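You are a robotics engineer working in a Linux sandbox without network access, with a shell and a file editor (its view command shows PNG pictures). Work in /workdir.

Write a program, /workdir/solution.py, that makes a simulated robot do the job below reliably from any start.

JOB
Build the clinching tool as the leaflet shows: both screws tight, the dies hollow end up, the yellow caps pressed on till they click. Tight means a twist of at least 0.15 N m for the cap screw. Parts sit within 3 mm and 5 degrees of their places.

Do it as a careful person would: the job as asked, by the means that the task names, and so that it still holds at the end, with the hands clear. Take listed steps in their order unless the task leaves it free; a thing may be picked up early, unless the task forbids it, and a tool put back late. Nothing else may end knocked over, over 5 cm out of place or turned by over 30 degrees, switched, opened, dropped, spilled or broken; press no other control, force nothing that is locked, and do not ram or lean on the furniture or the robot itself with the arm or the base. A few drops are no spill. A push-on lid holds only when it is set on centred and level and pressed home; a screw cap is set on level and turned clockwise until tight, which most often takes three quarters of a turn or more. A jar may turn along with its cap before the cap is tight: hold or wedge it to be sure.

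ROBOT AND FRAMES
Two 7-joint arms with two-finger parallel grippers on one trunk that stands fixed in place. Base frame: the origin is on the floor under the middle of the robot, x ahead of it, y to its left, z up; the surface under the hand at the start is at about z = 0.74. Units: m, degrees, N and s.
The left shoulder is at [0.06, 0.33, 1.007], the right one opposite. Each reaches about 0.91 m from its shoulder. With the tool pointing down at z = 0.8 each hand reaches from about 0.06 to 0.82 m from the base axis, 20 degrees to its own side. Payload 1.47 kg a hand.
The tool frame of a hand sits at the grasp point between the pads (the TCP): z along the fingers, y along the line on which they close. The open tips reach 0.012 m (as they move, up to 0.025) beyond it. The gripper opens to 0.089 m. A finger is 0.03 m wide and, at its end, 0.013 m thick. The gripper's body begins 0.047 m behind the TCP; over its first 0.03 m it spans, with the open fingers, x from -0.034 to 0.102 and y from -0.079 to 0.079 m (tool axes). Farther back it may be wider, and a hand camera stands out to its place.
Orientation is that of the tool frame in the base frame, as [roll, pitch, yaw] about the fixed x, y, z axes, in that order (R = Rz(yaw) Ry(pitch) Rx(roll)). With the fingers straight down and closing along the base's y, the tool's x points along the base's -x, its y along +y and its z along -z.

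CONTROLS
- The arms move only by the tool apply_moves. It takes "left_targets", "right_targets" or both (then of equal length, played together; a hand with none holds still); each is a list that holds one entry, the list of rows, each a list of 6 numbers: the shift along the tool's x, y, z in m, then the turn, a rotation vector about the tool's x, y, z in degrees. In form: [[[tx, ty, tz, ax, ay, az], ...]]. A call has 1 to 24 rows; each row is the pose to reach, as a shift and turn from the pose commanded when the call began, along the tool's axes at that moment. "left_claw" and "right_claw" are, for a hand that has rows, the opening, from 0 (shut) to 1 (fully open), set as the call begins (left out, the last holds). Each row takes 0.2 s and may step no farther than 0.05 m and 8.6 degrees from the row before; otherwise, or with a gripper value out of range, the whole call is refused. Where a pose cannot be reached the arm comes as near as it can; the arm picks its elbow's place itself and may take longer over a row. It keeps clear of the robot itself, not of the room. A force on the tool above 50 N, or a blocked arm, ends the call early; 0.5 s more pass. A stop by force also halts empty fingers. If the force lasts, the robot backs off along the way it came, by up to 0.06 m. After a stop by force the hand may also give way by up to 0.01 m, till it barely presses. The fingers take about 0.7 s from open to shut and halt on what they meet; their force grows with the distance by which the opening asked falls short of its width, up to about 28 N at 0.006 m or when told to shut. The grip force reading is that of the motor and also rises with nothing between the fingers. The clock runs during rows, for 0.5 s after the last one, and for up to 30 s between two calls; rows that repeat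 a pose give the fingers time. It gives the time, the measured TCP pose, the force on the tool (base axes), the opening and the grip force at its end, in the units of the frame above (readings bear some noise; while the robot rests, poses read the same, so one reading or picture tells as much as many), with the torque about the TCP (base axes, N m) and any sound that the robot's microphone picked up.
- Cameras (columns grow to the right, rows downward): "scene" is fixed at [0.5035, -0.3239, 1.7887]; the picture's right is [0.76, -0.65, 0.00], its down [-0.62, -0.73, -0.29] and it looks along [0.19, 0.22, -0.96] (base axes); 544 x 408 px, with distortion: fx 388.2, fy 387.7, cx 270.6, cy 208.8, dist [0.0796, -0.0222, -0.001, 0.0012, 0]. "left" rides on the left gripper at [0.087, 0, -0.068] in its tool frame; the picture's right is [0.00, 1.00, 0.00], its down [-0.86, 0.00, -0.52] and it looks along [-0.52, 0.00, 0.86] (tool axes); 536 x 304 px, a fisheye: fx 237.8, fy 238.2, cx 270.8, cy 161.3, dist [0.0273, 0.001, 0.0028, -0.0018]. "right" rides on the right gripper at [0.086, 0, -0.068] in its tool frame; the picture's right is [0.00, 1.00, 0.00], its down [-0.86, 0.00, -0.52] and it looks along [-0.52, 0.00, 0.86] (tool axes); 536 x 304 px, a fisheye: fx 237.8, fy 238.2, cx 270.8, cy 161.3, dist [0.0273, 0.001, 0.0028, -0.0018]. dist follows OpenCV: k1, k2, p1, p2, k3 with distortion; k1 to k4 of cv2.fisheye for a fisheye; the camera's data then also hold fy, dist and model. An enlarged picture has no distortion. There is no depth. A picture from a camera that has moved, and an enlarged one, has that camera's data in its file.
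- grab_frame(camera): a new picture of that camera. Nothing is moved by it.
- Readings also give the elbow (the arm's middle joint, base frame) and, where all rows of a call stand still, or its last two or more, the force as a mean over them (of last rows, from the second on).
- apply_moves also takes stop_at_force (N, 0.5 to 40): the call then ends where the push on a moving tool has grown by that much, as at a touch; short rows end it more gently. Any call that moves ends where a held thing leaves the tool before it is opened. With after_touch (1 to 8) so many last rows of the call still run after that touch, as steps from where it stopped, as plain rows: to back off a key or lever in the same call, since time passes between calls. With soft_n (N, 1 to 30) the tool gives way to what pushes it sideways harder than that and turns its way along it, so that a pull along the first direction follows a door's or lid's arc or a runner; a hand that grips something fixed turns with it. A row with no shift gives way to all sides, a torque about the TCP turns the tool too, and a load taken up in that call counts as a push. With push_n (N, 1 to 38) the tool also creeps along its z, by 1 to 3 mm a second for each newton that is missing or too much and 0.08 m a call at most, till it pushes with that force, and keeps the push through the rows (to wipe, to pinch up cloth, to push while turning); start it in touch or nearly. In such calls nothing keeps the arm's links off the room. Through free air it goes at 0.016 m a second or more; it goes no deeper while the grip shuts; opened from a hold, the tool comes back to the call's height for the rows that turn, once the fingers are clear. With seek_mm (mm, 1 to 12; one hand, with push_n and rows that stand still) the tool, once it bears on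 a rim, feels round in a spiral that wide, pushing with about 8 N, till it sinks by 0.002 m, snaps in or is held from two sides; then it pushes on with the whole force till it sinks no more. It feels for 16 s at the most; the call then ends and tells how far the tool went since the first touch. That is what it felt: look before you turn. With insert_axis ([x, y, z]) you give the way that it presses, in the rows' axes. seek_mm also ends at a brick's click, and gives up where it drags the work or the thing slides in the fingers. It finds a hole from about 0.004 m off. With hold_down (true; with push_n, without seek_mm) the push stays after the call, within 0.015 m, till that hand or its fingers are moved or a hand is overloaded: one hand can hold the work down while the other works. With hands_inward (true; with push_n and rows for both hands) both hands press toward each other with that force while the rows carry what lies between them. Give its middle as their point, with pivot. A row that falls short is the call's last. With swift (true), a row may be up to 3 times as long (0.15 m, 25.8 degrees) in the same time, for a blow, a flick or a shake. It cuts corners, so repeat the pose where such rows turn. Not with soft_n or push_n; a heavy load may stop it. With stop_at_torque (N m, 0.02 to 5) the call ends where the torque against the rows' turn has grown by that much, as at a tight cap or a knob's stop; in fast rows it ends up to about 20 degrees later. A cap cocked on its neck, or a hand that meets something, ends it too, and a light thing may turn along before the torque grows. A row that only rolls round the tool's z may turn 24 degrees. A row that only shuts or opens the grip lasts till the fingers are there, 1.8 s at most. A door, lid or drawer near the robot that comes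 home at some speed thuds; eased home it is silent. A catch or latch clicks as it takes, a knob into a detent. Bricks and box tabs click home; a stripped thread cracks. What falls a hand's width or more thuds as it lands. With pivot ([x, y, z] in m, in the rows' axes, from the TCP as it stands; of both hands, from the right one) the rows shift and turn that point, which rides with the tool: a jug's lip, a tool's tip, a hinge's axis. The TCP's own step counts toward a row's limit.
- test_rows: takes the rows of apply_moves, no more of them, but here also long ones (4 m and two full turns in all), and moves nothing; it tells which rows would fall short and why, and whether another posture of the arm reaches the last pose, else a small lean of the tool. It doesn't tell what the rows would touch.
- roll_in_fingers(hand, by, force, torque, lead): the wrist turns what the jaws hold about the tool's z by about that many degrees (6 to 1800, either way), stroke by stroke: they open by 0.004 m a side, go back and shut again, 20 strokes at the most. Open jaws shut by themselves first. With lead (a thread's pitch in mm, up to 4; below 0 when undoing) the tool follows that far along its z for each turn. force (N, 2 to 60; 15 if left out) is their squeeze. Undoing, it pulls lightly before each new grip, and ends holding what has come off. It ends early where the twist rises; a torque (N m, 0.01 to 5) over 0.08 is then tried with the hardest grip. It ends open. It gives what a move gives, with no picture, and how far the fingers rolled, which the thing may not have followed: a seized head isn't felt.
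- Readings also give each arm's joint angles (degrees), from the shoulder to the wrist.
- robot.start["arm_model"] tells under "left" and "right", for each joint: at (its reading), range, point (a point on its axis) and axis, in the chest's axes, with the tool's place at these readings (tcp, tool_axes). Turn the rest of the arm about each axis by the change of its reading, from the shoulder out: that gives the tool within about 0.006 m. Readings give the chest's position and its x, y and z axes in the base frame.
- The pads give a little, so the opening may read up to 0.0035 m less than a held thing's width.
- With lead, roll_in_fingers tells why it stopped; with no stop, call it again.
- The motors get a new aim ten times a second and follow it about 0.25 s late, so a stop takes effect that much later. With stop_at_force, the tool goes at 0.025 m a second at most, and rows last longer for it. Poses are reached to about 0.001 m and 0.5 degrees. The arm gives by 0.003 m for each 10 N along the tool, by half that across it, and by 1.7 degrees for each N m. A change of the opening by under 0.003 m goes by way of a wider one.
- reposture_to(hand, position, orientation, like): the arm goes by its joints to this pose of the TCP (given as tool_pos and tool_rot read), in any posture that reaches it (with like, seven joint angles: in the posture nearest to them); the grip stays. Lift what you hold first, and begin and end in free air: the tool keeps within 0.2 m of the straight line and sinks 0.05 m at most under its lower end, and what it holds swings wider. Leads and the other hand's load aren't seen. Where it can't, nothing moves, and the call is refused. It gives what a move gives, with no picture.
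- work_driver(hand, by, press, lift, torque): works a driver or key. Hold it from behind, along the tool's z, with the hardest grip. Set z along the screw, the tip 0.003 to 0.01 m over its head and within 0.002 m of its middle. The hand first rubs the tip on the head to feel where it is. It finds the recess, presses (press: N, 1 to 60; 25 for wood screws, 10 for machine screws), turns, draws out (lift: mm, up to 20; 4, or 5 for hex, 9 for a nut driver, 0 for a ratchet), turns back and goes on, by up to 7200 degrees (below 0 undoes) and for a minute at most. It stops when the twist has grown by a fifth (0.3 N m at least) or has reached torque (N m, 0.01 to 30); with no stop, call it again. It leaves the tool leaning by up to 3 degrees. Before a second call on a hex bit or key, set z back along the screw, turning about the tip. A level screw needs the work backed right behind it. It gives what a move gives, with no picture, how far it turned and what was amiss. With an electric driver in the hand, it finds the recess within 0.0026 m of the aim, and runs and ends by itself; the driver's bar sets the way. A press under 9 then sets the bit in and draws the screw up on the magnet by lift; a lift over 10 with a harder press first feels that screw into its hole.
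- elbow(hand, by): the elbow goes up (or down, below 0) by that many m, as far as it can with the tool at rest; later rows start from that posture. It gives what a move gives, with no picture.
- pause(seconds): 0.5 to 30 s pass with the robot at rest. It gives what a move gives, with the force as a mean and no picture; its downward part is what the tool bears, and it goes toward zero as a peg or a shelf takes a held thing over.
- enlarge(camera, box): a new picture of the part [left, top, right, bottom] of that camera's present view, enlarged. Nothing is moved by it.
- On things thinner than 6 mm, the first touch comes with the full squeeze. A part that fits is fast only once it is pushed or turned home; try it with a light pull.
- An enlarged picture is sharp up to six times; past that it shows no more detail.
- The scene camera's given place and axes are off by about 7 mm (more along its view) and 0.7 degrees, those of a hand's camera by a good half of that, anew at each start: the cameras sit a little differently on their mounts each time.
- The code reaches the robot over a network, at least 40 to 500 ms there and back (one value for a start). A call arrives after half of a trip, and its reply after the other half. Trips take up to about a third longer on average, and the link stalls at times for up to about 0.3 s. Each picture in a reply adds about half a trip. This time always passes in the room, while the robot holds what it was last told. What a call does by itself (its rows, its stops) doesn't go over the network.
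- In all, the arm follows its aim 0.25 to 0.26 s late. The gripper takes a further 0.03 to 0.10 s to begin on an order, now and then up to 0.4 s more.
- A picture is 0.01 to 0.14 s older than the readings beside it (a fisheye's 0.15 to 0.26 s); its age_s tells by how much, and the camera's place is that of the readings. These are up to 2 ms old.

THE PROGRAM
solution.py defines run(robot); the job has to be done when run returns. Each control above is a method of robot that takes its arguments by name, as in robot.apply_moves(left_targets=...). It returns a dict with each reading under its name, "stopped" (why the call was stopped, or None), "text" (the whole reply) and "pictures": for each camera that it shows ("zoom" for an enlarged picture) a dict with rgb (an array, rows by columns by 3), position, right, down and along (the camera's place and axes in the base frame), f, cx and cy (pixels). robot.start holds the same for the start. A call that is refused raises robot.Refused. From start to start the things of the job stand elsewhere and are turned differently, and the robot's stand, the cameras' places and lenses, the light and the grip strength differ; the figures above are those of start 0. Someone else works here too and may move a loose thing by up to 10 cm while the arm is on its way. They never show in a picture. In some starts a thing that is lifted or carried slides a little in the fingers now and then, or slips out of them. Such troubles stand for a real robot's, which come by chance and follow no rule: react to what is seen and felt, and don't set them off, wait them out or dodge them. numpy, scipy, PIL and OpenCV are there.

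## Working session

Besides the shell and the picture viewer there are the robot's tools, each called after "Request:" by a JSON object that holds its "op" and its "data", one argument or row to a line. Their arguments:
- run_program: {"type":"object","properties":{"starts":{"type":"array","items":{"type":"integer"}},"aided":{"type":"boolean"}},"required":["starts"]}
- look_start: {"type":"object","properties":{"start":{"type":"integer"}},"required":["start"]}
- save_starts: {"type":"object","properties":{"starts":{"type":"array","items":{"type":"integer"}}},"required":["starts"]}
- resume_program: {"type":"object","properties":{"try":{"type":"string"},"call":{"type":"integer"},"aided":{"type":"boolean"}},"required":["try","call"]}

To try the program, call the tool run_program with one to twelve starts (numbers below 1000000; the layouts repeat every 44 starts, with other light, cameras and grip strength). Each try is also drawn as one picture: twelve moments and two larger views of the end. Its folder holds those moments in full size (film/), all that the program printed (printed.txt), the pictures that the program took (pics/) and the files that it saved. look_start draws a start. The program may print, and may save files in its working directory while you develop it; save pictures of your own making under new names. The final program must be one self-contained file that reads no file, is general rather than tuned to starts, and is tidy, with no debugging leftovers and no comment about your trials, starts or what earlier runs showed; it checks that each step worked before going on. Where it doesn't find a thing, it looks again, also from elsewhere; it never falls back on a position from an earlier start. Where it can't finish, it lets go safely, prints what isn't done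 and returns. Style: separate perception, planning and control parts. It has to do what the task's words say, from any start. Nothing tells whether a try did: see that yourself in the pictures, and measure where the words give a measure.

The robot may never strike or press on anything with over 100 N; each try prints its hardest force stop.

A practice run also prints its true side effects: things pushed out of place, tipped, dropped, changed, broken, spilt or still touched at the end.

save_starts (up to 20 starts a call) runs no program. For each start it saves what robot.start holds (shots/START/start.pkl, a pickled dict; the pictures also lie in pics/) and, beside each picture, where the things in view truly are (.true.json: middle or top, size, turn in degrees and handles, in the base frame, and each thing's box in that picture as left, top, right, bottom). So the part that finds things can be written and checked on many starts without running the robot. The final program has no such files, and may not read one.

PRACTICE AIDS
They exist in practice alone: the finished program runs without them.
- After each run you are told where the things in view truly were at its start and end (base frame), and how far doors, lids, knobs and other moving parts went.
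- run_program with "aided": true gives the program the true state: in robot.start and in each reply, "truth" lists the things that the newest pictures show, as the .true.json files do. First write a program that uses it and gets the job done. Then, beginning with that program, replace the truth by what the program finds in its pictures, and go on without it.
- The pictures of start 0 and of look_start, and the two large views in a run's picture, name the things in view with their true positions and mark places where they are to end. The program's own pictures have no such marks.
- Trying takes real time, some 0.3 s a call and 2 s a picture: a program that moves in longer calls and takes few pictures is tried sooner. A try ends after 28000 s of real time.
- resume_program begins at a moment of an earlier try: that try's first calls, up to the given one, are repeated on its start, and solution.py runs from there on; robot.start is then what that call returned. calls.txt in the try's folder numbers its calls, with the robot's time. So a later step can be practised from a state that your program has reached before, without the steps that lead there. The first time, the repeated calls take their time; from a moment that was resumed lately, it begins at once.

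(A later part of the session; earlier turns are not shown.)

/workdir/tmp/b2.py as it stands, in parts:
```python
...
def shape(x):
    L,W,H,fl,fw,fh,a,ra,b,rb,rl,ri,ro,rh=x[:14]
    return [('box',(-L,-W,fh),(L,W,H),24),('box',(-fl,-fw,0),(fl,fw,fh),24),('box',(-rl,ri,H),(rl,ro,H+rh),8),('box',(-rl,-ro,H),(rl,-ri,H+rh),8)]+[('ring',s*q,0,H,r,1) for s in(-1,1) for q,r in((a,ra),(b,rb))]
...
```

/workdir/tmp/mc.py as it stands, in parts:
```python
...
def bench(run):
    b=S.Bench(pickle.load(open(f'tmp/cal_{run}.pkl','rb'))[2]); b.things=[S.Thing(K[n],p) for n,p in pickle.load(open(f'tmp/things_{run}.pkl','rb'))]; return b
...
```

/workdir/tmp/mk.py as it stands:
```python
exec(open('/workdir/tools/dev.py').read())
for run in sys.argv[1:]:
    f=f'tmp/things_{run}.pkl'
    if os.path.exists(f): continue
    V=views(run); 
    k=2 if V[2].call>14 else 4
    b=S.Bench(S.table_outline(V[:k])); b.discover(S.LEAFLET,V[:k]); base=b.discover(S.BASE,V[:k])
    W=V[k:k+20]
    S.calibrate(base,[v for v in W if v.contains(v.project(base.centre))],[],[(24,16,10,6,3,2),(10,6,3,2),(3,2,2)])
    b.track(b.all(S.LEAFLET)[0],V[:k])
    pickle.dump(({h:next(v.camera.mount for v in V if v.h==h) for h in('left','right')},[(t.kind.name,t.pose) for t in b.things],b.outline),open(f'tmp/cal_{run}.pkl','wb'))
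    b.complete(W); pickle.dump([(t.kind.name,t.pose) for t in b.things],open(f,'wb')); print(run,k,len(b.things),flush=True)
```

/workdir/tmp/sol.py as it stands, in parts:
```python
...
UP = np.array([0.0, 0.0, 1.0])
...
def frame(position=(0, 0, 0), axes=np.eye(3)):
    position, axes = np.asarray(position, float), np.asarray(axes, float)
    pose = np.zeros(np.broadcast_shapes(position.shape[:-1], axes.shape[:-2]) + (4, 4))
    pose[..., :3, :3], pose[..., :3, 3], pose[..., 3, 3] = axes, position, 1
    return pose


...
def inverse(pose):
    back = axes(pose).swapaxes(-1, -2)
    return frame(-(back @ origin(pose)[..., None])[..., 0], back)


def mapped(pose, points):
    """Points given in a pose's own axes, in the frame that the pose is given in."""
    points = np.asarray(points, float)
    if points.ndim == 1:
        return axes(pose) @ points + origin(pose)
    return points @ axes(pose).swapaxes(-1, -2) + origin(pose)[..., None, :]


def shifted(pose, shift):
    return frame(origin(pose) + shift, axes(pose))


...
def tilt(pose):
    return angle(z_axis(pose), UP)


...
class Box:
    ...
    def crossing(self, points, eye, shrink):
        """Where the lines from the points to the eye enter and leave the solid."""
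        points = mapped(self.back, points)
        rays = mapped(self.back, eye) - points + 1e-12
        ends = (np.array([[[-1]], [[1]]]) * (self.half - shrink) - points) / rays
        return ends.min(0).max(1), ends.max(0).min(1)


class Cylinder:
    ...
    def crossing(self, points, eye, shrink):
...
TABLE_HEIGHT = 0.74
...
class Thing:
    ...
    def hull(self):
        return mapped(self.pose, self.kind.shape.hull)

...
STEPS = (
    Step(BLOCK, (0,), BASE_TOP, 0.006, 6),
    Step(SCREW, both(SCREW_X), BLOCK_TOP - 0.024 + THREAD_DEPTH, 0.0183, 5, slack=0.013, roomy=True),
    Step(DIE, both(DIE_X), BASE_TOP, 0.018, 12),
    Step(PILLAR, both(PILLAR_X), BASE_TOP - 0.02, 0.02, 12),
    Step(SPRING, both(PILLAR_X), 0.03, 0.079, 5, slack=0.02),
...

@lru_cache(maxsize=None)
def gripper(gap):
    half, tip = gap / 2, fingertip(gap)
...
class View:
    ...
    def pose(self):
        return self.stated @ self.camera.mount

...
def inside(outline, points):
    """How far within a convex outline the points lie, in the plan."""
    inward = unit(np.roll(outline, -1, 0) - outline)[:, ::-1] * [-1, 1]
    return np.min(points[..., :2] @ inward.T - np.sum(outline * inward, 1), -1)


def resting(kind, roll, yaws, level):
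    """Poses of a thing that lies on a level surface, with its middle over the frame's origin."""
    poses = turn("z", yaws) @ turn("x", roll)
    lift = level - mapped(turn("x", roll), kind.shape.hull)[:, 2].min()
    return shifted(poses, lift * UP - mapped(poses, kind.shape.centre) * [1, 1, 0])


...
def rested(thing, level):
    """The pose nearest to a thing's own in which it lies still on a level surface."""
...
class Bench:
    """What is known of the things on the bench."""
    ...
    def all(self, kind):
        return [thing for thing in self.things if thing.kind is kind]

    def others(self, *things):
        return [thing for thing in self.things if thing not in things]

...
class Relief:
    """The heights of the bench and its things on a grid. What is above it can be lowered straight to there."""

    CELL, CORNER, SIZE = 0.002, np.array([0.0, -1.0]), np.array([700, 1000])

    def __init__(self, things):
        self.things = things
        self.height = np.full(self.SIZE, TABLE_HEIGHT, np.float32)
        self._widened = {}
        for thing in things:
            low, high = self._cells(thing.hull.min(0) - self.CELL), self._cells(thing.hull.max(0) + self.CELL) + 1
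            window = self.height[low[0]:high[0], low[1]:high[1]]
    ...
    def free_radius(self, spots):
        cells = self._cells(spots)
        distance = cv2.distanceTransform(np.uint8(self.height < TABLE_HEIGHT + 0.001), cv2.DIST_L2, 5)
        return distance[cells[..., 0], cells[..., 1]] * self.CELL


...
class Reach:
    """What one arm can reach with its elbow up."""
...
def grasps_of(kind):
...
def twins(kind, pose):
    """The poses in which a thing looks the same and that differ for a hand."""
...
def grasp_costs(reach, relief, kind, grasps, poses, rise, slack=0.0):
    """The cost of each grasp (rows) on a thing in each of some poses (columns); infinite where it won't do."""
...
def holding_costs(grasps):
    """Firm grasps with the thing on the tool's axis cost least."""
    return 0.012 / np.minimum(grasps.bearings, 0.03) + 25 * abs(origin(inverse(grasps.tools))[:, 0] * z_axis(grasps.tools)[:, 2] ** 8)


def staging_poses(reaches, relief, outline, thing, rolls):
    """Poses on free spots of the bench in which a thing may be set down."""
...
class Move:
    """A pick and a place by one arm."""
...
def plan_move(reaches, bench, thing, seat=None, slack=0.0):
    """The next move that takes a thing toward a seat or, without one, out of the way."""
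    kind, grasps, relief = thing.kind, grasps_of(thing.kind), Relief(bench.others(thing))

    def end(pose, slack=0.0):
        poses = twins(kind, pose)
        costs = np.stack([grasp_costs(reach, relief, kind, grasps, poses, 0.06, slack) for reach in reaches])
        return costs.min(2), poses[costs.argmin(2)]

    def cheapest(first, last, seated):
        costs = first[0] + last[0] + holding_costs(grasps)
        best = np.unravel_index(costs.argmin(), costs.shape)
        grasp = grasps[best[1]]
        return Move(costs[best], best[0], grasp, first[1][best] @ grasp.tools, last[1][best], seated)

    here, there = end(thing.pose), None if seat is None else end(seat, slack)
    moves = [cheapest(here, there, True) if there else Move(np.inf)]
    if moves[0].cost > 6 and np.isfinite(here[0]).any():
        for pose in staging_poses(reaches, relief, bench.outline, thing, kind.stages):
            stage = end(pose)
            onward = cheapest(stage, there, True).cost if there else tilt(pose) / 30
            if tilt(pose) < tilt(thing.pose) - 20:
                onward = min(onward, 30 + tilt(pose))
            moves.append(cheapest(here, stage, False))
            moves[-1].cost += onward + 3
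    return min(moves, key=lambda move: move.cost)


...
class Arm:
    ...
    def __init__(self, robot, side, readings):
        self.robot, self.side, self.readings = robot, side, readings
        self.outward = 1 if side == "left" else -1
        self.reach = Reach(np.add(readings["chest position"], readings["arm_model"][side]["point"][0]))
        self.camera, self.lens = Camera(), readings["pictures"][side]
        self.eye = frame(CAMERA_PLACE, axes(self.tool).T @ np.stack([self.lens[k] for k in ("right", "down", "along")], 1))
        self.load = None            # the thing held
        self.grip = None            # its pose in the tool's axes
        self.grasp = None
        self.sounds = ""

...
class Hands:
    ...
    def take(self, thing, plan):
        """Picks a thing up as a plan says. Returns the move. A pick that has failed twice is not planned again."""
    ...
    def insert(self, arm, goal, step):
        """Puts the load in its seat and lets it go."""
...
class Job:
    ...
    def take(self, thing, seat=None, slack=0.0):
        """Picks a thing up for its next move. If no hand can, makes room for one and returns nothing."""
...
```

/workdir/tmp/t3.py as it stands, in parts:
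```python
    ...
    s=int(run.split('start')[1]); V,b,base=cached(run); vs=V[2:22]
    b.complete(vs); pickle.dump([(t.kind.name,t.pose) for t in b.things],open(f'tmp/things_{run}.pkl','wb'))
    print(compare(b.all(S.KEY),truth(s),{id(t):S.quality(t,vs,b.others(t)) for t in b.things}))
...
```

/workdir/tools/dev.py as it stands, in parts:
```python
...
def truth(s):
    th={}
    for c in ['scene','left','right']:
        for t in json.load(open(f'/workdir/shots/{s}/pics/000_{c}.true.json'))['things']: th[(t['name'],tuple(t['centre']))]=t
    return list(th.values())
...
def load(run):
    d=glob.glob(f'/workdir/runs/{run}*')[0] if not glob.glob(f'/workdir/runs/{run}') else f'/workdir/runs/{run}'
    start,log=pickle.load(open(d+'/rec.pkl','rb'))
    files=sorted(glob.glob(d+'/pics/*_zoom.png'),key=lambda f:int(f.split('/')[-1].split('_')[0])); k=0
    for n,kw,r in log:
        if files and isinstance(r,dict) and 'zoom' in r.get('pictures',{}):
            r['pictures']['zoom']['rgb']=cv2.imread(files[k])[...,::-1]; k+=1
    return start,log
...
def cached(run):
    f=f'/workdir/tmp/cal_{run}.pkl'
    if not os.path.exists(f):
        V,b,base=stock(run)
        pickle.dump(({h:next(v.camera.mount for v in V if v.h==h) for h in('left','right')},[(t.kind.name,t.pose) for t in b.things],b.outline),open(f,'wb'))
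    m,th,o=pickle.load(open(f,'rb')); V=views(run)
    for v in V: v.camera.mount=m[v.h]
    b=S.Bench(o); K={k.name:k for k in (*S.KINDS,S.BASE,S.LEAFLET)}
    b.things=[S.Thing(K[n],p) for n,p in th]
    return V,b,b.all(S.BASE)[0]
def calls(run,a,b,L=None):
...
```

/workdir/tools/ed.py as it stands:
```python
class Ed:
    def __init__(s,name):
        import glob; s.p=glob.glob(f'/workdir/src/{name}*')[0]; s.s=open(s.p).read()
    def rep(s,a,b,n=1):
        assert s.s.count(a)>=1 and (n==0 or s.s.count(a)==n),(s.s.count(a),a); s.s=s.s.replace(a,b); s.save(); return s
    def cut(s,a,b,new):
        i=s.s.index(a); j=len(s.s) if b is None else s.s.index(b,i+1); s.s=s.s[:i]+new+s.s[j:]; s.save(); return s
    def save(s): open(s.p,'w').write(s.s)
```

```bash
cd /workdir; cat > tmp/q1.py <<'E'
exec(open('/workdir/tools/dev.py').read())
run='025_start14'
L=pickle.load(open(f'runs/{run}/rec.pkl','rb'))
calls(run,1183,1196,L)
run='025_start9'
L=pickle.load(open(f'runs/{run}/rec.pkl','rb'))
calls(run,622,628,L)
E
OMP_NUM_THREADS=1 python3 tmp/q1.py; sed -n 14,110p runs/025_start9/trace.txt | grep -v "screw none" | cut -c1-150
```

```text
1183 enlarge {}
1184 test_rows {}
1185 2980 r elb 0 0.3492 -0.2557 0.8536 F-0.3 0.1 0.0 Tz-0.03 g88.7/0 by=0.2  
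1186 test_rows {}
1187 test_rows {}
1188 2986 r app 21 0.3474 -0.2426 0.9016 F-0.3 -1.1 -0.9 Tz0.00 g0.0/23 claw=0.0  
1189 2987 r app 5 0.3490 -0.2422 0.8262 F0.7 -0.2 -0.8 Tz0.03 g0.0/22 claw=0.0  
1190 2991 r app 19 0.3459 -0.2443 0.7843 F0.3 -0.9 0.3 Tz0.00 g0.0/23 force=3 the force on the tool changed by as much 
1191 2993 r app 21 0.3502 -0.2414 0.7844 F-0.1 -0.9 -0.3 Tz-0.03 g0.0/23 push_n=5.1 the force on the tool passed its limit a 
1192 2995 r app 6 0.3510 -0.2397 0.8348 F0.4 0.7 0.2 Tz-0.01 g0.0/23   
1193 test_rows {}
1194 test_rows {}
1195 3000 r app 21 0.3874 -0.1834 0.8543 F-0.4 0.3 -0.4 Tz0.00 g89.1/0 claw=1.0  
1196 3001 r app 1 0.3874 -0.1834 0.8543 F0.5 0.2 0.2 Tz0.00 g89.1/0 claw=1.0  
622 enlarge {}
623 1279 r app 2 0.4558 0.1669 0.8052 F1.0 1.0 0.7 Tz-0.02 g45.3/0   
624 1281 r app 10 0.4560 0.1661 0.7690 F0.1 -0.4 -0.1 Tz0.01 g45.3/0 force=5  
625 1283 r app 3 0.4586 0.1668 0.7745 F0.9 0.0 7.5 Tz0.01 g8.2/28 claw=0.0  
626 1286 r app 3 0.4583 0.1668 0.7747 F-0.7 -0.6 0.1 Tz-0.01 g45.5/0 claw=0.51  
627 1288 r app 4 0.4528 0.1654 0.8187 F-0.4 0.4 -0.4 Tz0.00 g45.5/0   
628 test_rows {}
 301   551 discover cap screw [0.249  0.3563 0.745 ] T83 q0.39 [15.0s]
 324   602 discover die [0.3561 0.3138 0.755 ] T180 q0.82 
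 356   667 discover die [0.3561 0.3128 0.755 ] T0 q0.72 
 390   743 discover cap screw [0.5294 0.2396 0.7457] T83 q0.47 [22.5s]
 404   790 discover cap screw [0.5299 0.2401 0.7448] T79 q0.58 [10.8s]
 419   825 track key holder True q0.78 d(-0.0 -0.1 -0.0)mm (-0.0 0.0 -0.4)deg 
 419   825 plan_move die block L c4.2 seat w40 b6 lean10/10 spin19/-57 
 427   840 track die block True q0.88 d(-0.1 0.0 -0.0)mm (0.0 0.0 0.0)deg 
 435   855 fit_in_hand q0.76 d(-0.6 0.0 2.7)mm (-0.1 -2.3 -0.0)deg 
 439   862 lower short 1.2 calls 3 F[-0.3 -0.4 -5.1]  
 443   867 find_on_seat die block q0.95 d(0.4 0.1 -0.5)mm (0.2 0.1 0.1)deg 
 443   867 plan_move cap screw L c16.9 stage[0.47 0.52] T83 w13 b5 lean1/3 spin-24/-28 [5.5s]
 448   878 track cap screw True q0.48 d(0.5 -0.3 0.0)mm (-0.2 -0.3 -0.1)deg 
 455   893 fit_in_hand q0.52 d(0.0 -0.1 -0.9)mm (0.0 0.7 -0.0)deg 
 465   907 track cap screw True q0.54 d(0.9 0.3 -0.0)mm (0.0 -0.0 1.4)deg 
 465   907 plan_move cap screw L c2.1 seat w13 b7 lean0/0 spin0/12 
 470   915 track cap screw True q0.76 d(0.4 0.1 0.0)mm (-0.0 0.0 -0.0)deg 
 475   928 TROUBLE the cap screw has slipped out of the fingers
 475   928 recover done 
 490   956 discover cap screw [0.5792 0.0543 0.7457] T83 q0.40 [19.6s]
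 502   994 discover cap screw [0.5788 0.0543 0.7457] T83 q0.49 [9.4s]
 502   994 plan_move cap screw R c14.0 seat w13 b3 lean43/40 spin-93/-57 [5.6s]
 511  1028 track cap screw True q0.54 d(0.1 0.1 -0.1)mm (0.0 0.0 0.1)deg 
 519  1043 fit_in_hand q0.65 d(1.0 0.2 -0.9)mm (-0.1 3.0 0.0)deg 
 521  1045 fit_in_hand q0.66 d(-0.4 0.1 0.2)mm (-0.0 -1.0 0.0)deg 
 525  1052 lower short -2.5 calls 3 F[ 0.26 -0.02  0.21]  
 529  1057 find_on_seat cap screw q0.80 d(-0.1 -0.1 -0.7)mm (0.1 -0.0 -0.0)deg 
 529  1057 plan_move cap screw L c11.3 seat w13 b3 lean53/30 spin-60/56 [6.5s]
 537  1080 track cap screw True q0.53 d(-0.4 0.0 -0.0)mm (0.0 0.0 -0.2)deg 
 542  1094 TROUBLE the cap screw has slipped out of the fingers
 542  1094 recover done 
 556  1117 discover cap screw [0.4436 0.1251 0.7484] T80 q0.43 [17.6s]
 570  1155 discover cap screw [0.4441 0.1241 0.7475] T79 q0.73 [4.4s]
 570  1155 plan_move cap screw INF 
 570  1155 find_obstacle cap screw itself 
 570  1155 plan_drag cap screw R c0.2 stage[0.43 0.16] T79 w0 b1000 lean10/10 spin28/25 d(0.0 40.0 0.0)mm (0.0 0.0 0.0)deg [4.8s]
 596  1216 discover cap screw [0.4414 0.1324 0.7504] T94 q0.70 [3.4s]
 596  1216 plan_move cap screw INF 
 596  1216 find_obstacle cap screw itself 
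 596  1216 plan_drag cap screw R c0.1 stage[0.46 0.16] T94 w0 b1000 lean0/0 spin40/41 d(31.3 24.9 0.0)mm (0.0 0.0 0.0)deg [7.0s]
 617  1262 discover cap screw [0.4539 0.1568 0.7457] T83 q0.64 [3.3s]
 617  1262 plan_move cap screw R c16.7 stage[ 0.52 -0.51] T83 w33 b6 lean0/0 spin28/-22 [5.5s]
 622  1277 track cap screw True q0.60 d(-0.0 0.4 -0.1)mm (-0.0 -0.0 -0.3)deg 
 627  1288 TROUBLE the cap screw could not be gripped
 627  1288 recover done 
 643  1311 discover cap screw [0.4442 0.1597 0.7457] T83 q0.56 [17.5s]
 657  1354 discover cap screw [0.4447 0.1597 0.7457] T83 q0.66 
 657  1354 plan_move cap screw L c16.7 stage[ 0.33 -0.02] T83 w33 b6 lean0/0 spin-79/51 [6.4s]
 666  1382 track cap screw True q0.57 d(-0.5 -0.2 -0.1)mm (-0.0 -0.0 0.0)deg 
 674  1397 fit_in_hand q0.46 d(-0.1 0.3 0.4)mm (-0.1 -0.4 0.3)deg 
 680  1406 track cap screw True q0.66 d(1.3 -0.4 -0.0)mm (0.0 -0.0 0.8)deg 
 680  1406 plan_move cap screw L c11.4 seat w13 b3 lean53/30 spin-76/56 [4.1s]
 686  1418 track cap screw True q0.46 d(-1.7 -0.2 -0.0)mm (0.0 -0.0 -0.5)deg 
 693  1433 fit_in_hand q0.69 d(-0.5 -0.7 0.4)mm (0.4 -1.4 0.2)deg 
 701  1445 lower short -3.3 calls 3 F[-0.13 -0.27  0.11]  
 705  1450 find_on_seat cap screw q0.68 d(0.1 -0.1 -1.1)mm (0.1 0.1 -0.0)deg 
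 742  1522 find_on_seat cap screw q0.36 d(0.3 -0.1 -3.7)mm (0.0 0.1 0.0)deg 
 742  1522 run_down calls 37 
 778  1593 find_on_seat cap screw q0.77 d(-0.1 0.0 -5.4)mm (-0.0 -0.1 0.0)deg 
 778  1593 run_down calls 36 
 778  1593 plan_key hex key R c-1.7 seat w18 b30 lean1/1 spin-81/-81 [8.2s]
 786  1616 track hex key True q0.83 d(0.0 -0.4 -0.0)mm (-0.6 -0.1 0.0)deg 
 794  1637 fit_in_hand q0.70 d(-0.5 -0.2 -0.3)mm (0.2 -0.2 0.1)deg 
 804  1659 stroke True calls 13 peak 0.37 
 806  1663 fit_in_hand q0.68 d(0.1 -0.2 0.0)mm (0.1 0.0 -0.1)deg 
 815  1682 stroke True calls 11 peak 0.38 
 818  1691 fit_in_hand q0.72 d(0.2 0.2 0.2)mm (-0.0 0.1 0.0)deg 
 822  1700 lower short 5.6 calls 3 F[-0.8  0.1  0.1]  
 826  1705 track hex key True q0.35 d(0.2 -0.3 0.1)mm (-0.6 -0.5 -0.3)deg 
 826  1705 plan_move die L c3.4 seat w16 b6 lean0/0 spin23/-20 
 833  1720 track die True q0.79 d(0.4 0.2 -0.0)mm (0.0 0.0 0.0)deg 
 840  1734 fit_in_hand q0.69 d(-0.7 0.2 -0.1)mm (-0.2 -1.2 0.1)deg 
 844  1742 lower short 0.2 calls 3 F[-1.89  3.29  5.86]  
 848  1747 find_on_seat die q0.89 d(-0.3 -0.2 -0.0)mm (0.1 -0.1 0.0)deg 
 848  1747 plan_move die L c4.8 seat w16 b6 lean20/20 spin17/-48 
 853  1756 track die True q0.85 d(0.6 0.1 -0.0)mm (0.0 0.0 0.0)deg 
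 861  1772 fit_in_hand q0.58 d(-0.7 0.1 -0.4)mm (0.1 -0.7 0.0)deg 
 865  1780 lower short 0.8 calls 3 F[-1.69  1.8   6.27]  
 869  1784 find_on_seat die q0.79 d(0.2 0.0 -0.0)mm (-0.0 0.1 -0.0)deg 
 869  1784 plan_move pillar L c0.4 seat w16 b32 lean0/0 spin-2/-15 [4.8s]
 874  1796 track pillar True q0.72 d(0.2 -0.3 -0.0)mm (-0.0 -0.0 -0.0)deg 
 881  1811 fit_in_hand q0.68 d(0.6 0.1 -0.1)mm (-0.0 0.6 -0.0)deg 
 889  1824 lower short 0.2 calls 3 F[-1.17  2.38  5.19]  
 893  1829 find_on_seat pillar q0.82 d(-0.2 -0.1 0.3)mm (-0.3 -0.0 -0.0)deg 
 893  1829 plan_move pillar L c0.4 seat w16 b36 lean0/0 spin-13/1 [4.5s]
 899  1842 track pillar True q0.73 d(0.3 -0.1 0.0)mm (0.0 0.0 -0.0)deg 
 906  1856 fit_in_hand q0.60 d(-0.3 -0.0 -1.5)mm (0.3 -0.3 0.0)deg 
```

```bash
cd /workdir; (OMP_NUM_THREADS=1 timeout 500 python3 tmp/mk.py 025_start14 & OMP_NUM_THREADS=1 timeout 500 python3 tmp/mk.py 025_start0; wait); ls tmp/*025*
```

```text
025_start14 2 18
025_start0 4 18
tmp/cal_025_start0.pkl
tmp/cal_025_start14.pkl
tmp/things_025_start0.pkl
tmp/things_025_start14.pkl
```

```bash
cd /workdir; cat > tmp/p1.py <<'E'
exec(open('/workdir/tools/dev.py').read())
run=sys.argv[1]; names=sys.argv[2].split(','); N=int(sys.argv[3])
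m,th,o=pickle.load(open(f'tmp/cal_{run}.pkl','rb')); th=pickle.load(open(f'tmp/things_{run}.pkl','rb'))
start,_=pickle.load(open(f'runs/{run}/rec.pkl','rb'))
K={k.name:k for k in (*S.KINDS,S.BASE,S.LEAFLET)}
R=[S.Reach(np.add(start['chest position'],start['arm_model'][h]['point'][0])) for h in('left','right')]
rng=np.random.default_rng(1)
for name in names:
  kind=K[name]; idx=[s.kind for s in S.STEPS].index(kind); step=S.STEPS[idx]
  things=[S.Thing(K[n],p) for n,p in th]; base=[t for t in things if t.kind is S.BASE][0]
  for s in S.STEPS[:idx]:
    for t,x in zip([t for t in things if t.kind is s.kind],s.xs):
        t.pose=base.pose@S.frame((x,0,s.height-(S.THREAD_DEPTH if s.kind is S.SCREW else 0))); t.fitted=True
  b=S.Bench(o,things); t=b.all(kind)[0]; seat=base.pose@S.frame((step.xs[0],0,step.height))
  rel=S.Relief(b.others(t))
  for roll in kind.rolls:
    if roll==0: continue
    out=[]
    for k in range(N):
        while True:
            p=base.centre*[1,1,0]+np.r_[rng.uniform(-.15,.15),rng.uniform(-.4,.4),0]
            if rel.free_radius(p[None])[0]>kind.shape.radius+0.03 and S.inside(o,p)>0.05: break
        t.pose=S.shifted(S.resting(kind,roll,np.array([rng.uniform(0,360)]),0.74)[0],p)
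        chain=[]; t0=time.time()
        for j in range(4):
            mv=S.plan_move(R,b,t,seat,step.slack)
            if not np.isfinite(mv.cost): chain.append('INF'); break
            chain.append('%.0f/b%.0f%s'%(mv.cost,mv.grasp.bearings*1000,'' if mv.seated else '>T%.0f'%S.tilt(mv.goal)))
            if mv.seated: break
            t.pose=S.rested(S.Thing(kind,mv.goal),0.74)
        out.append(' '.join(chain))
    print(name,roll,' | '.join(out),flush=True)
E
(OMP_NUM_THREADS=1 timeout 560 python3 tmp/p1.py 025_start14 "yellow cap" 5 > tmp/o1.txt 2>&1 & OMP_NUM_THREADS=1 timeout 560 python3 tmp/p1.py 025_start0 "die,spring" 4 > tmp/o2.txt 2>&1; wait); cat tmp/o1.txt tmp/o2.txt
```

```text
yellow cap 90 9/b7 | 8/b7 | 11/b38>T90 7/b7 | 10/b30>T90 7/b7 | 7/b7
yellow cap 180 INF | INF | INF | INF | INF
die 90 INF | INF | INF | INF
die 180 132/b4>T90 INF | 132/b4>T90 INF | 132/b4>T90 INF | 132/b4>T90 INF
spring 90 9/b12 | 8/b17 | 6/b17 | 9/b49>T90 6/b17
```

```bash
cd /workdir; cat > tmp/p2.py <<'E'
exec(open('/workdir/tools/dev.py').read())
run='025_start0'
m,th,o=pickle.load(open(f'tmp/cal_{run}.pkl','rb')); th=pickle.load(open(f'tmp/things_{run}.pkl','rb'))
start,_=pickle.load(open(f'runs/{run}/rec.pkl','rb'))
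K={k.name:k for k in (*S.KINDS,S.BASE,S.LEAFLET)}
R=[S.Reach(np.add(start['chest position'],start['arm_model'][h]['point'][0])) for h in('left','right')]
rel=S.Relief([])
for kind in S.DIE,S.CAP,S.SCREW,S.SPRING,S.PILLAR:
  g=S.grasps_of(kind); print(kind.name,len(g.widths))
  c={}
  for roll in sorted(set(kind.rolls+(110,120,135))):
    P=S.shifted(S.resting(kind,roll,np.arange(0,360,45),0.74),[0.5,-0.2,0])
    c[roll]=np.stack([S.grasp_costs(R[1],rel,kind,g,S.twins(kind,p),0.06).min(1) for p in (P if roll%180 else P[:1])],1)
  for a in c:
    for b in c:
      if a>b and a in kind.rolls:
        t=c[a]+c[b].min(1)[:,None]+S.holding_costs(g)[:,None]
        print('  ',a,b,'n',np.isfinite(t).any(1).sum(),t.min(0).round(0))
E
OMP_NUM_THREADS=1 timeout 560 python3 tmp/p2.py
```

```text
die 8100
   90 0 n 2 [ 9.  9. inf inf  9.  9.  9.  9.]
   180 0 n 0 [inf]
   180 90 n 2 [9.]
   180 110 n 141 [4.]
   180 120 n 299 [3.]
   180 135 n 529 [2.]
yellow cap 9180
   90 0 n 0 [inf inf inf inf inf inf inf inf]
   180 0 n 0 [inf]
   180 90 n 0 [inf]
   180 110 n 56 [4.]
   180 120 n 123 [3.]
   180 135 n 237 [2.]
cap screw 4202
   35 0 n 298 [3. 2. 2. 2. 2. 2. 2. 2.]
   83 0 n 6 [8. 8. 8. 8. 8. 8. 8. 8.]
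   83 35 n 43 [4. 4. 4. 4. 4. 4. 4. 4.]
   180 0 n 0 [inf]
   180 35 n 0 [inf]
   180 83 n 0 [inf]
   180 110 n 142 [4.]
   180 120 n 303 [3.]
   180 135 n 503 [2.]
spring 11340
   90 0 n 43 [6. 6. 6. 6. 6. 6. 5. 6.]
pillar 2408
   96 0 n 15 [ 7.  7. inf inf  7.  7.  6.  6.]
```

```bash
cd /workdir; cat > tmp/e1.py <<'E'
import sys; sys.path.insert(0,'/workdir/tools')
from ed import Ed
e=Ed('e_')
e.cut("    here, there = end(thing.pose), None if seat","def find_obstacle",'''    here, stops = end(thing.pose), [] if seat is None else [(end(seat, slack), 0)]
    moves = [cheapest(here, stops[0][0], True) if stops else Move(np.inf)]
    if moves[0].cost > 6 and np.isfinite(here[0]).any():
        rolls = [roll for roll in kind.stages if roll < max(100, tilt(thing.pose))]
        for pose in sorted(staging_poses(reaches, relief, bench.outline, thing, rolls), key=tilt):
            stage = end(pose)
            onward = tilt(pose) / 30 if seat is None else min(cheapest(stage, stop).cost + rest for stop, rest in stops)
            if tilt(pose) < tilt(thing.pose) - 20:      # any such step toward upright is a gain
                onward = min(onward, 30 + tilt(pose) / 10)
            stops.append((stage, onward + 3))
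            moves.append(cheapest(here, stage))
            moves[-1].cost += onward + 3
    return min(moves, key=lambda move: move.cost)


''')
e.rep("    def cheapest(first, last, seated):","    def cheapest(first, last, seated=False):")
b=Ed('b_')
b.rep("rolls=(0, 35, 83, 180), stages=(0, 83)","rolls=(0, 35, 83, 180), stages=(0, 83, 110)")
b.rep("rolls=(0, 90, 180), stages=(0, 90), weight=0.5, balance=0.015","rolls=(0, 90, 180), stages=(0, 12, 90, 110), weight=0.5, balance=0.015")
b.rep("rolls=(0, 90, 180), stages=(0, 90), weight=0.1","rolls=(0, 90, 180), stages=(0, 20, 90, 110), weight=0.1")
b.rep("    stages: tuple = ()          # and those at which it may be set down for a new grip","    stages: tuple = ()          # those at which it may be let go for a new grip, to rest or to tip over")
E
python3 tmp/e1.py
(OMP_NUM_THREADS=1 timeout 570 python3 tmp/p1.py 025_start14 "yellow cap,die" 3 > tmp/o1.txt 2>&1 & OMP_NUM_THREADS=1 timeout 570 python3 tmp/p1.py 025_start0 "die,cap screw" 3 > tmp/o2.txt 2>&1; wait); cat tmp/o1.txt tmp/o2.txt
```

```text
yellow cap 90 9/b13>T20 1/b13 | 8/b7 | 9/b13>T20 1/b13
yellow cap 180 18/b11>T110 7/b7 | 18/b11>T110 11/b20>T90 7/b7 | 18/b11>T110 7/b7
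die 90 17/b24>T90 13/b4>T12 3/b6 | 17/b23>T90 13/b4>T12 3/b6 | 18/b20>T90 13/b4>T12 3/b6
```

```bash
cd /workdir; cat tmp/o2.txt; cat > tmp/p3.py <<'E'
exec(open('/workdir/tools/dev.py').read())
import cProfile,pstats
run='025_start0'
m,th,o=pickle.load(open(f'tmp/cal_{run}.pkl','rb')); th=pickle.load(open(f'tmp/things_{run}.pkl','rb'))
start,_=pickle.load(open(f'runs/{run}/rec.pkl','rb'))
K={k.name:k for k in (*S.KINDS,S.BASE,S.LEAFLET)}
R=[S.Reach(np.add(start['chest position'],start['arm_model'][h]['point'][0])) for h in('left','right')]
things=[S.Thing(K[n],p) for n,p in th]; base=[t for t in things if t.kind is S.BASE][0]
b=S.Bench(o,things); t=b.all(S.DIE)[0]; t.pose=S.shifted(S.resting(S.DIE,90,np.array([100.]),0.74)[0],t.centre*[1,1,0])
S.grasps_of(S.DIE)
pr=cProfile.Profile(); pr.enable()
mv=S.plan_move(R,b,t,base.pose@S.frame((0.014,0,0.025)))
pr.disable(); print(mv.cost,mv.seated,S.tilt(mv.goal),mv.goal[:3,3]); pstats.Stats(pr).sort_stats('cumtime').print_stats(16)
E
OMP_NUM_THREADS=1 timeout 560 python3 tmp/p3.py | cut -c1-140
```

```text
die 90 17/b24>T90 13/b4>T12 3/b6 | 17/b23>T90 13/b4>T12 3/b6 | 18/b20>T90 13/b4>T12 3/b6
14.544511416615485 False 89.99999999999999 [ 0.6006 -0.0094  0.748 ]
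         160978 function calls (160977 primitive calls) in 53.081 seconds

   Ordered by: cumulative time
   List reduced from 176 to 16 due to restriction <16>

   ncalls  tottime  percall  cumtime  percall filename:lineno(function)
        1    0.003    0.003   53.083   53.083 /workdir/tmp/sol.py:1383(plan_move)
       53    0.043    0.001   48.789    0.921 /workdir/tmp/sol.py:1387(end)
      106    1.249    0.012   48.616    0.459 /workdir/tmp/sol.py:1328(grasp_costs)
     1812    9.547    0.005   32.768    0.018 /workdir/tmp/sol.py:1171(lift)
     1847   13.007    0.007   22.502    0.012 /workdir/tmp/sol.py:1168(_cells)
     1953    0.013    0.000    8.127    0.004 {method 'clip' of 'numpy.ndarray' objects}
     1205    6.894    0.006    6.915    0.006 /workdir/tmp/sol.py:63(mapped)
      400    1.987    0.005    6.132    0.015 /workdir/tmp/sol.py:1225(bulk)
      106    0.622    0.006    4.852    0.046 /workdir/tmp/sol.py:1212(strain)
     1378    0.186    0.000    4.174    0.003 /workdir/tmp/sol.py:1392(cheapest)
       81    0.005    0.000    4.026    0.050 {built-in method builtins.min}
     1377    0.014    0.000    4.021    0.003 /workdir/tmp/sol.py:1404(<genexpr>)
     1378    1.330    0.001    3.947    0.003 /workdir/tmp/sol.py:1349(holding_costs)
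```

```bash
cd /workdir; cat > tmp/e1.py <<'E'
import sys; sys.path.insert(0,'/workdir/tools')
from ed import Ed
e=Ed('e_')
e.cut("    CELL, CORNER, SIZE =","@lru_cache(maxsize=None)\ndef probes",'''    CELL, CORNER, SIZE = 0.002, (0.0, -1.2), (700, 1200)

    def __init__(self, things):
        self.things = things
        self.height = np.full(self.SIZE, TABLE_HEIGHT, np.float32)
        self._widened = {}
        for thing in things:
            low = np.maximum(self._cell(thing.hull.min(0) - self.CELL), 0)
            high = np.add(self._cell(thing.hull.max(0) + self.CELL), 1)
            window = self.height[low[0]:high[0], low[1]:high[1]]
            plan = (np.indices(window.shape).reshape(2, -1).T + low) * self.CELL + self.CORNER
            back, sky = inverse(thing.pose), thing.centre + 1000 * UP
            for solid in thing.kind.shape.solids:
                enter, leave = solid.crossing(mapped(back, np.pad(plan, [(0, 0), (0, 1)])), mapped(back, sky), -0.0002)
                np.maximum(window, np.where(leave > enter, leave * sky[2], 0).reshape(window.shape), out=window)

    def _cell(self, points):
        return [((points[..., k] - self.CORNER[k]) / self.CELL + 0.5).astype(np.int32) for k in (0, 1)]

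    def _under(self, grid, points):
        row, column = self._cell(points)
        return grid.take(row * self.SIZE[1] + column, mode="clip")

    def lift(self, points, margin):
        """By how much each set of points must rise to clear all that is within a margin beside it."""
        if margin not in self._widened:
            disc = cv2.getStructuringElement(cv2.MORPH_ELLIPSE, (2 * round(margin / self.CELL) + 1,) * 2)
            self._widened[margin] = cv2.dilate(self.height, disc)
        return np.max(self._under(self._widened[margin], points) - points[..., 2], -1)

    def free_radius(self, spots):
        distance = cv2.distanceTransform(np.uint8(self.height < TABLE_HEIGHT + 0.001), cv2.DIST_L2, 5)
        return self._under(distance, spots) * self.CELL


''')
e.rep("""    kind, grasps, relief = thing.kind, grasps_of(thing.kind), Relief(bench.others(thing))

    def end(""","""    kind, grasps, relief = thing.kind, grasps_of(thing.kind), Relief(bench.others(thing))
    holding = holding_costs(grasps)

    def end(""")
e.rep("first[0] + last[0] + holding_costs(grasps)","first[0] + last[0] + holding")
E
python3 tmp/e1.py; OMP_NUM_THREADS=1 timeout 560 python3 tmp/p3.py | cut -c1-140
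```

```text
14.544511416615485 False 89.99999999999999 [ 0.6006 -0.0094  0.748 ]
         133449 function calls (133448 primitive calls) in 35.570 seconds

   Ordered by: cumulative time
   List reduced from 196 to 16 due to restriction <16>

   ncalls  tottime  percall  cumtime  percall filename:lineno(function)
        1    0.003    0.003   35.570   35.570 /workdir/tmp/sol.py:1385(plan_move)
       53    0.056    0.001   35.308    0.666 /workdir/tmp/sol.py:1390(end)
      106    1.612    0.015   35.084    0.331 /workdir/tmp/sol.py:1330(grasp_costs)
     1812    2.976    0.002   15.831    0.009 /workdir/tmp/sol.py:1175(lift)
     1813    1.008    0.001   12.006    0.007 /workdir/tmp/sol.py:1171(_under)
     1847    7.240    0.004    8.682    0.005 /workdir/tmp/sol.py:1168(_cell)
     1210    8.346    0.007    8.373    0.007 /workdir/tmp/sol.py:63(mapped)
      400    2.273    0.006    7.217    0.018 /workdir/tmp/sol.py:1227(bulk)
      106    0.747    0.007    5.933    0.056 /workdir/tmp/sol.py:1214(strain)
      506    1.593    0.003    3.431    0.007 /workdir/tmp/sol.py:1206(wrist)
     4946    2.573    0.001    2.573    0.001 {method 'reduce' of 'numpy.ufunc' objects}
     1813    2.316    0.001    2.316    0.001 {method 'take' of 'numpy.ndarray' objects}
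     1593    0.590    0.000    1.884    0.001 /workdir/tmp/sol.py:81(unit)
     5101    1.476    0.000    1.476    0.000 {method 'astype' of 'numpy.ndarray' objects}
      290    0.189    0.001    1.387    0.005 /workdir/tmp/sol.py:85(angle)
```

```bash
cd /workdir; sed -i 's/kind=K\[name\]; idx=.*/kind=K[name]; idx=2 if kind is S.KEY else [s.kind for s in S.STEPS].index(kind); step=S.KEY_RETURN if kind is S.KEY else S.STEPS[idx]/; s/seat=base.pose@S.frame((step.xs\[0\],0,step.height))/seat=t.pose if kind is S.KEY else base.pose@S.frame((step.xs[0],0,step.height))/' tmp/p1.py
(OMP_NUM_THREADS=1 nohup python3 tmp/p1.py 025_start14 "punch plate,die block,hex key,pillar,cap screw,die" 3 > tmp/o1.txt 2>&1 & OMP_NUM_THREADS=1 nohup python3 tmp/p1.py 025_start0 "cap screw,pillar,hex key,punch plate,die block,yellow cap" 3 > tmp/o2.txt 2>&1 &) ; sleep 560; cat tmp/o1.txt tmp/o2.txt
```

```text
punch plate 36 2/b25 | 2/b25 | 2/b25
punch plate 90 7/b21 | 7/b21 | 7/b21
punch plate 111 14/b14>T36 2/b25 | 11/b24>T36 2/b25 | 12/b24>T36 2/b25
punch plate 180 50/b32>T150 50/b32>T150 50/b32>T150 50/b32>T150 | 50/b32>T150 50/b32>T150 50/b32>T150 50/b32>T150 | 50/b32>T150 50/b32>T150 50/b32>T150 50/b32>T150
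die block 90 41/b25>T45 1/b12 | 41/b25>T45 1/b12 | 41/b25>T45 1/b12
hex key 90 7/b9 | 11/b20>T90 7/b9 | 11/b20>T90 7/b9
hex key 180 19/b8>T90 7/b9 | 19/b8>T90 7/b9 | 19/b8>T90 7/b9
pillar 96 8/b12 | 8/b12 | 8/b12
cap screw 35 3/b7 | 3/b7 | 3/b7
cap screw 83 11/b3 | 12/b3 | 26/b3>T83 11/b3
cap screw 180 24/b13>T110 14/b3>T0 2/b7 | 24/b14>T110 11/b3 | 24/b13>T110 11/b3
die 90 14/b4>T12 2/b6 | 12/b4>T12 2/b6 | 16/b20>T90 12/b4>T12 2/b6
cap screw 35 5/b7 | 5/b7 | 5/b7
cap screw 83 20/b5>T83 13/b3 | 14/b4>T0 2/b7 | 19/b6>T83 11/b3
cap screw 180 27/b14>T110 13/b3 | 27/b13>T110 17/b5>T83 11/b3 | 27/b13>T110 17/b5>T83 11/b3
pillar 96 11/b26>T96 7/b12 | 10/b26>T96 7/b12 | 11/b26>T96 7/b12
```

```bash
cd /workdir; cat tmp/o1.txt tmp/o2.txt | tail -12; cat > tmp/q2.py <<'E'
exec(open('/workdir/tools/dev.py').read())
print(sorted(os.listdir('shots')))
for s in sorted(os.listdir('shots'),key=lambda s:int(s) if s.isdigit() else 999):
    if s.isdigit(): print(s,[(t['name'],t.get('tilt')) for t in truth(s) if t.get('tilt',0)>3 and t['name']!='leaflet'])
print(truth(0)[1])
E
python3 tmp/q2.py; cat src/*.py | awk 'length>120{print NR": "length}' | wc -l
```

```text
die block 90 41/b25>T45 1/b12 | 41/b25>T45 1/b12 | 41/b25>T45 1/b12
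hex key 90 7/b9 | 11/b20>T90 7/b9 | 11/b20>T90 7/b9
hex key 180 19/b8>T90 7/b9 | 19/b8>T90 7/b9 | 19/b8>T90 7/b9
pillar 96 8/b12 | 8/b12 | 8/b12
cap screw 35 3/b7 | 3/b7 | 3/b7
cap screw 83 11/b3 | 12/b3 | 26/b3>T83 11/b3
cap screw 180 24/b13>T110 14/b3>T0 2/b7 | 24/b14>T110 11/b3 | 24/b13>T110 11/b3
die 90 14/b4>T12 2/b6 | 12/b4>T12 2/b6 | 16/b20>T90 12/b4>T12 2/b6
cap screw 35 5/b7 | 5/b7 | 5/b7
cap screw 83 20/b5>T83 13/b3 | 14/b4>T0 2/b7 | 19/b6>T83 11/b3
cap screw 180 27/b14>T110 13/b3 | 27/b13>T110 17/b5>T83 11/b3 | 27/b13>T110 17/b5>T83 11/b3
pillar 96 11/b26>T96 7/b12 | 10/b26>T96 7/b12 | 11/b26>T96 7/b12
['0', '1', '10', '11', '12', '13', '14', '15', '16', '17', '18', '19', '2', '3', '4', '5', '6', '7', '8', '9']
0 []
1 [('punch plate', 12), ('cap screw', 33)]
2 []
3 []
4 [('punch plate', 12)]
5 []
6 []
7 [('punch plate', 41)]
8 []
9 [('punch plate', 36), ('cap screw', 82)]
10 []
11 [('punch plate', 22)]
12 [('punch plate', 26)]
13 [('punch plate', 36), ('cap screw', 81), ('cap screw', 82)]
14 [('punch plate', 111)]
15 []
16 []
17 [('punch plate', 111)]
18 [('punch plate', 111)]
19 [('punch plate', 36)]
{'name': 'clinch die', 'centre': [0.575, 0.173, 0.755], 'size': [0.016, 0.016, 0.03], 'yaw': -177.0, 'tilt': 0, 'foot_top_z': [0.74, 0.77], 'box': [477, 142, 490, 155]}
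35
```

```bash
cd /workdir; for f in src/*.py; do awk -v f=$f 'length>120{print f":"NR": "$0}' $f; done; cat tmp/o2.txt | tail -3; pgrep -f p1.py
```

```text
src/b_models.py:81: BASE_SLAB, BLOCK_SLAB, PLATE_SLAB = slab(0.23, 0.11, 0.003, BASE_TOP), slab(0.108, 0.04, 0, 0.018), slab(0.208, 0.044, 0, 0.016)
src/b_models.py:95: HOLDER = Kind("key holder", Shape([slab(0.0635, 0.0353, 0, 0.003), slab(0.0318, 0.0318, 0.003, 0.0495)], bores(0.0042, [0], (0.0495, 1))), (BEIGE,))
src/b_models.py:105:     holds=(Hold(0.04, 0, 0.018, flat=True), Hold(0.018, -0.02, 0.02, frame(0.009 * UP) @ turn("x", [90, -90]), flat=True)))
src/b_models.py:123:     + [Cylinder(0.0053, -0.006, 0, x) for x in both(DIE_X)] + [Cylinder(0.0025, -0.014, -0.006, x) for x in both(DIE_X)],
src/c_perception.py:120:             dash = 0.6 * thing.kind.shape.spacing * self.focal / np.linalg.norm(points - origin(self.pose), axis=1, keepdims=True)
src/c_perception.py:316:     return cv2.convexHull(cv2.boxPoints(cv2.minAreaRect(grid[patches == largest, :2].astype(np.float32))))[:, 0].astype(float)
src/c_perception.py:342:             hidden = view.silhouette(plain, 3, level + 0.005) | view.silhouette([view.fingers, *set(known) - set(plain)], 3)
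src/c_perception.py:408:     poses = frame(chance.choice(spots, 15000), Rotation.random(15000, chance).as_matrix()) @ frame(-chance.choice(body, 15000))
src/c_perception.py:416:         parents = poses[best[peaks(merit, mapped(poses[best], shape.hull[[0, -1]]).reshape(-1, 6), spread * shape.radius / 4, 60)]]
src/c_perception.py:420:         poses = shifted(frame(axes=rotation(twists[:, 3:]) @ axes(poses)) @ frame(-shape.centre), centres + twists[:, :3])
src/c_perception.py:559:             mounting = np.block([[np.eye(3), lever], [np.zeros((3, 3)), np.eye(3)]]) @ np.kron(np.eye(2), axes(view.pose))
src/d_bench.py:25:                        lambda spots, back=back, half=deck.half: np.all(abs(mapped(back, spots))[..., :2] < half[:2], -1))
src/d_bench.py:50:             found.doubtful = best < SURE or tilt(found.pose) > 60 or support(found, showing(views, found), self.things)[1] < 1.5
src/d_bench.py:62:         return max([TABLE_HEIGHT] + [level for level, where in self.surfaces() if level < foot + 0.005 and where(thing.centre)])
src/d_bench.py:70:             score, seen = refit(thing, views, others, [(rested(thing, level), [0.003, 0.003, 1e-5, 0.001, 0.001, 5], 0)])
src/d_bench.py:82:         seeds = [(shifted(seat, rise * UP), spread, 0.04 * bool(rise)) for rise in (0, -0.003, 0.003, 0.006, 0.01, 0.015)]
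src/d_bench.py:101:     seeds = [(thing.pose, firm, 0)] + [(pads @ slip @ inverse(pads) @ thing.pose, sliding, cost) for slip, cost in slips]
src/e_planning.py:81:         cost = (lean / 30) ** 2 + 0.4 * (spin / 100) ** 2 + (np.maximum(far - 0.59, 0) + np.maximum(0.2 - near, 0)) / 0.04
src/e_planning.py:99:             return np.r_[heading(offset), np.hypot(*offset[:2]), tool[2, 3], heading(rotation(-lean) @ local[:, 0]), lean]
src/e_planning.py:112:         points = [self.bulk(poses, width)] + [mapped(poses, part) for part in (*probes(width)[:2], load) if part is not None]
src/e_planning.py:134:     spins, tilts, ranges = (a.ravel() for a in np.meshgrid(np.arange(-120, 121, 20), np.arange(-40, 56, 8), [1, 1.2, 1.45]))
src/e_planning.py:166:         tools = frame(np.outer(height, UP)) @ turn("y", pitch) @ turn("x", 180) @ frame(np.c_[-across, 0 * across, depth - tip])
src/e_planning.py:168:         within = np.minimum(PAD_WIDTH / 2 - abs(line[..., 0]), PAD_LENGTH / 2 - abs(line[..., 2] - tip + PAD_LENGTH / 2))
src/e_planning.py:175:             fouled = ((abs(y) > hold.width / 2 + 0.001) & (abs(x) < PAD_WIDTH / 2 + 0.003) & (z < tip + 0.003)) | (z < -0.038)
src/e_planning.py:214:     return 0.012 / np.minimum(grasps.bearings, 0.03) + 25 * abs(origin(inverse(grasps.tools))[:, 0] * z_axis(grasps.tools)[:, 2] ** 8)
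src/e_planning.py:295:     poses = [twin for pose in staging_poses([reach], relief, bench.outline, thing, rolls) for twin in twins(thing.kind, pose)]
src/e_planning.py:348:     crossings = [KEY.shape.solids[1].crossing(mapped(grasps.tools, CAMERA_PLACE), height * UP, 0) for height in (0.01, 0.02, 0.03)]
src/f_arm.py:34:         self.eye = frame(CAMERA_PLACE, axes(self.tool).T @ np.stack([self.lens[k] for k in ("right", "down", "along")], 1))
src/f_arm.py:110:             return self.reach.flight(relief, start, target, self.grasp.widths, mapped(self.grip, self.load.kind.shape.cloud))
src/f_arm.py:152:         return self._play(np.outer(np.arange(1, count + 1) / count, [0, 0, lead * degrees / 360, 0, 0, degrees]), **options)
src/f_arm.py:204:         reply = self.robot.enlarge(camera=self.side, box=np.r_[middle - half, middle + half].round().astype(int).tolist())
src/g_eyes.py:129:             yield self.sweep(np.arange(low[0] + shift, min(high[0], 0.95), 0.2), np.arange(low[1] + shift, high[1], 0.2))
src/h_hands.py:166:             early = np.clip(self.relief(arm.load).lift(mapped(home, np.r_[pads, knuckles]), 0.002) + 0.004, 0, step.slack)
src/j_job.py:16:                 self.tasks += [("run the screws down", self.run_screws_down), ("tighten the screws", self.tighten_screws),
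src/j_job.py:119:             elif move := self.take(min(parts, key=lambda part: np.linalg.norm(part.centre - origin(seat))), seat, slack):
cap screw 83 20/b5>T83 13/b3 | 14/b4>T0 2/b7 | 19/b6>T83 11/b3
cap screw 180 27/b14>T110 13/b3 | 27/b13>T110 17/b5>T83 11/b3 | 27/b13>T110 17/b5>T83 11/b3
pillar 96 11/b26>T96 7/b12 | 10/b26>T96 7/b12 | 11/b26>T96 7/b12
1789
1790
```

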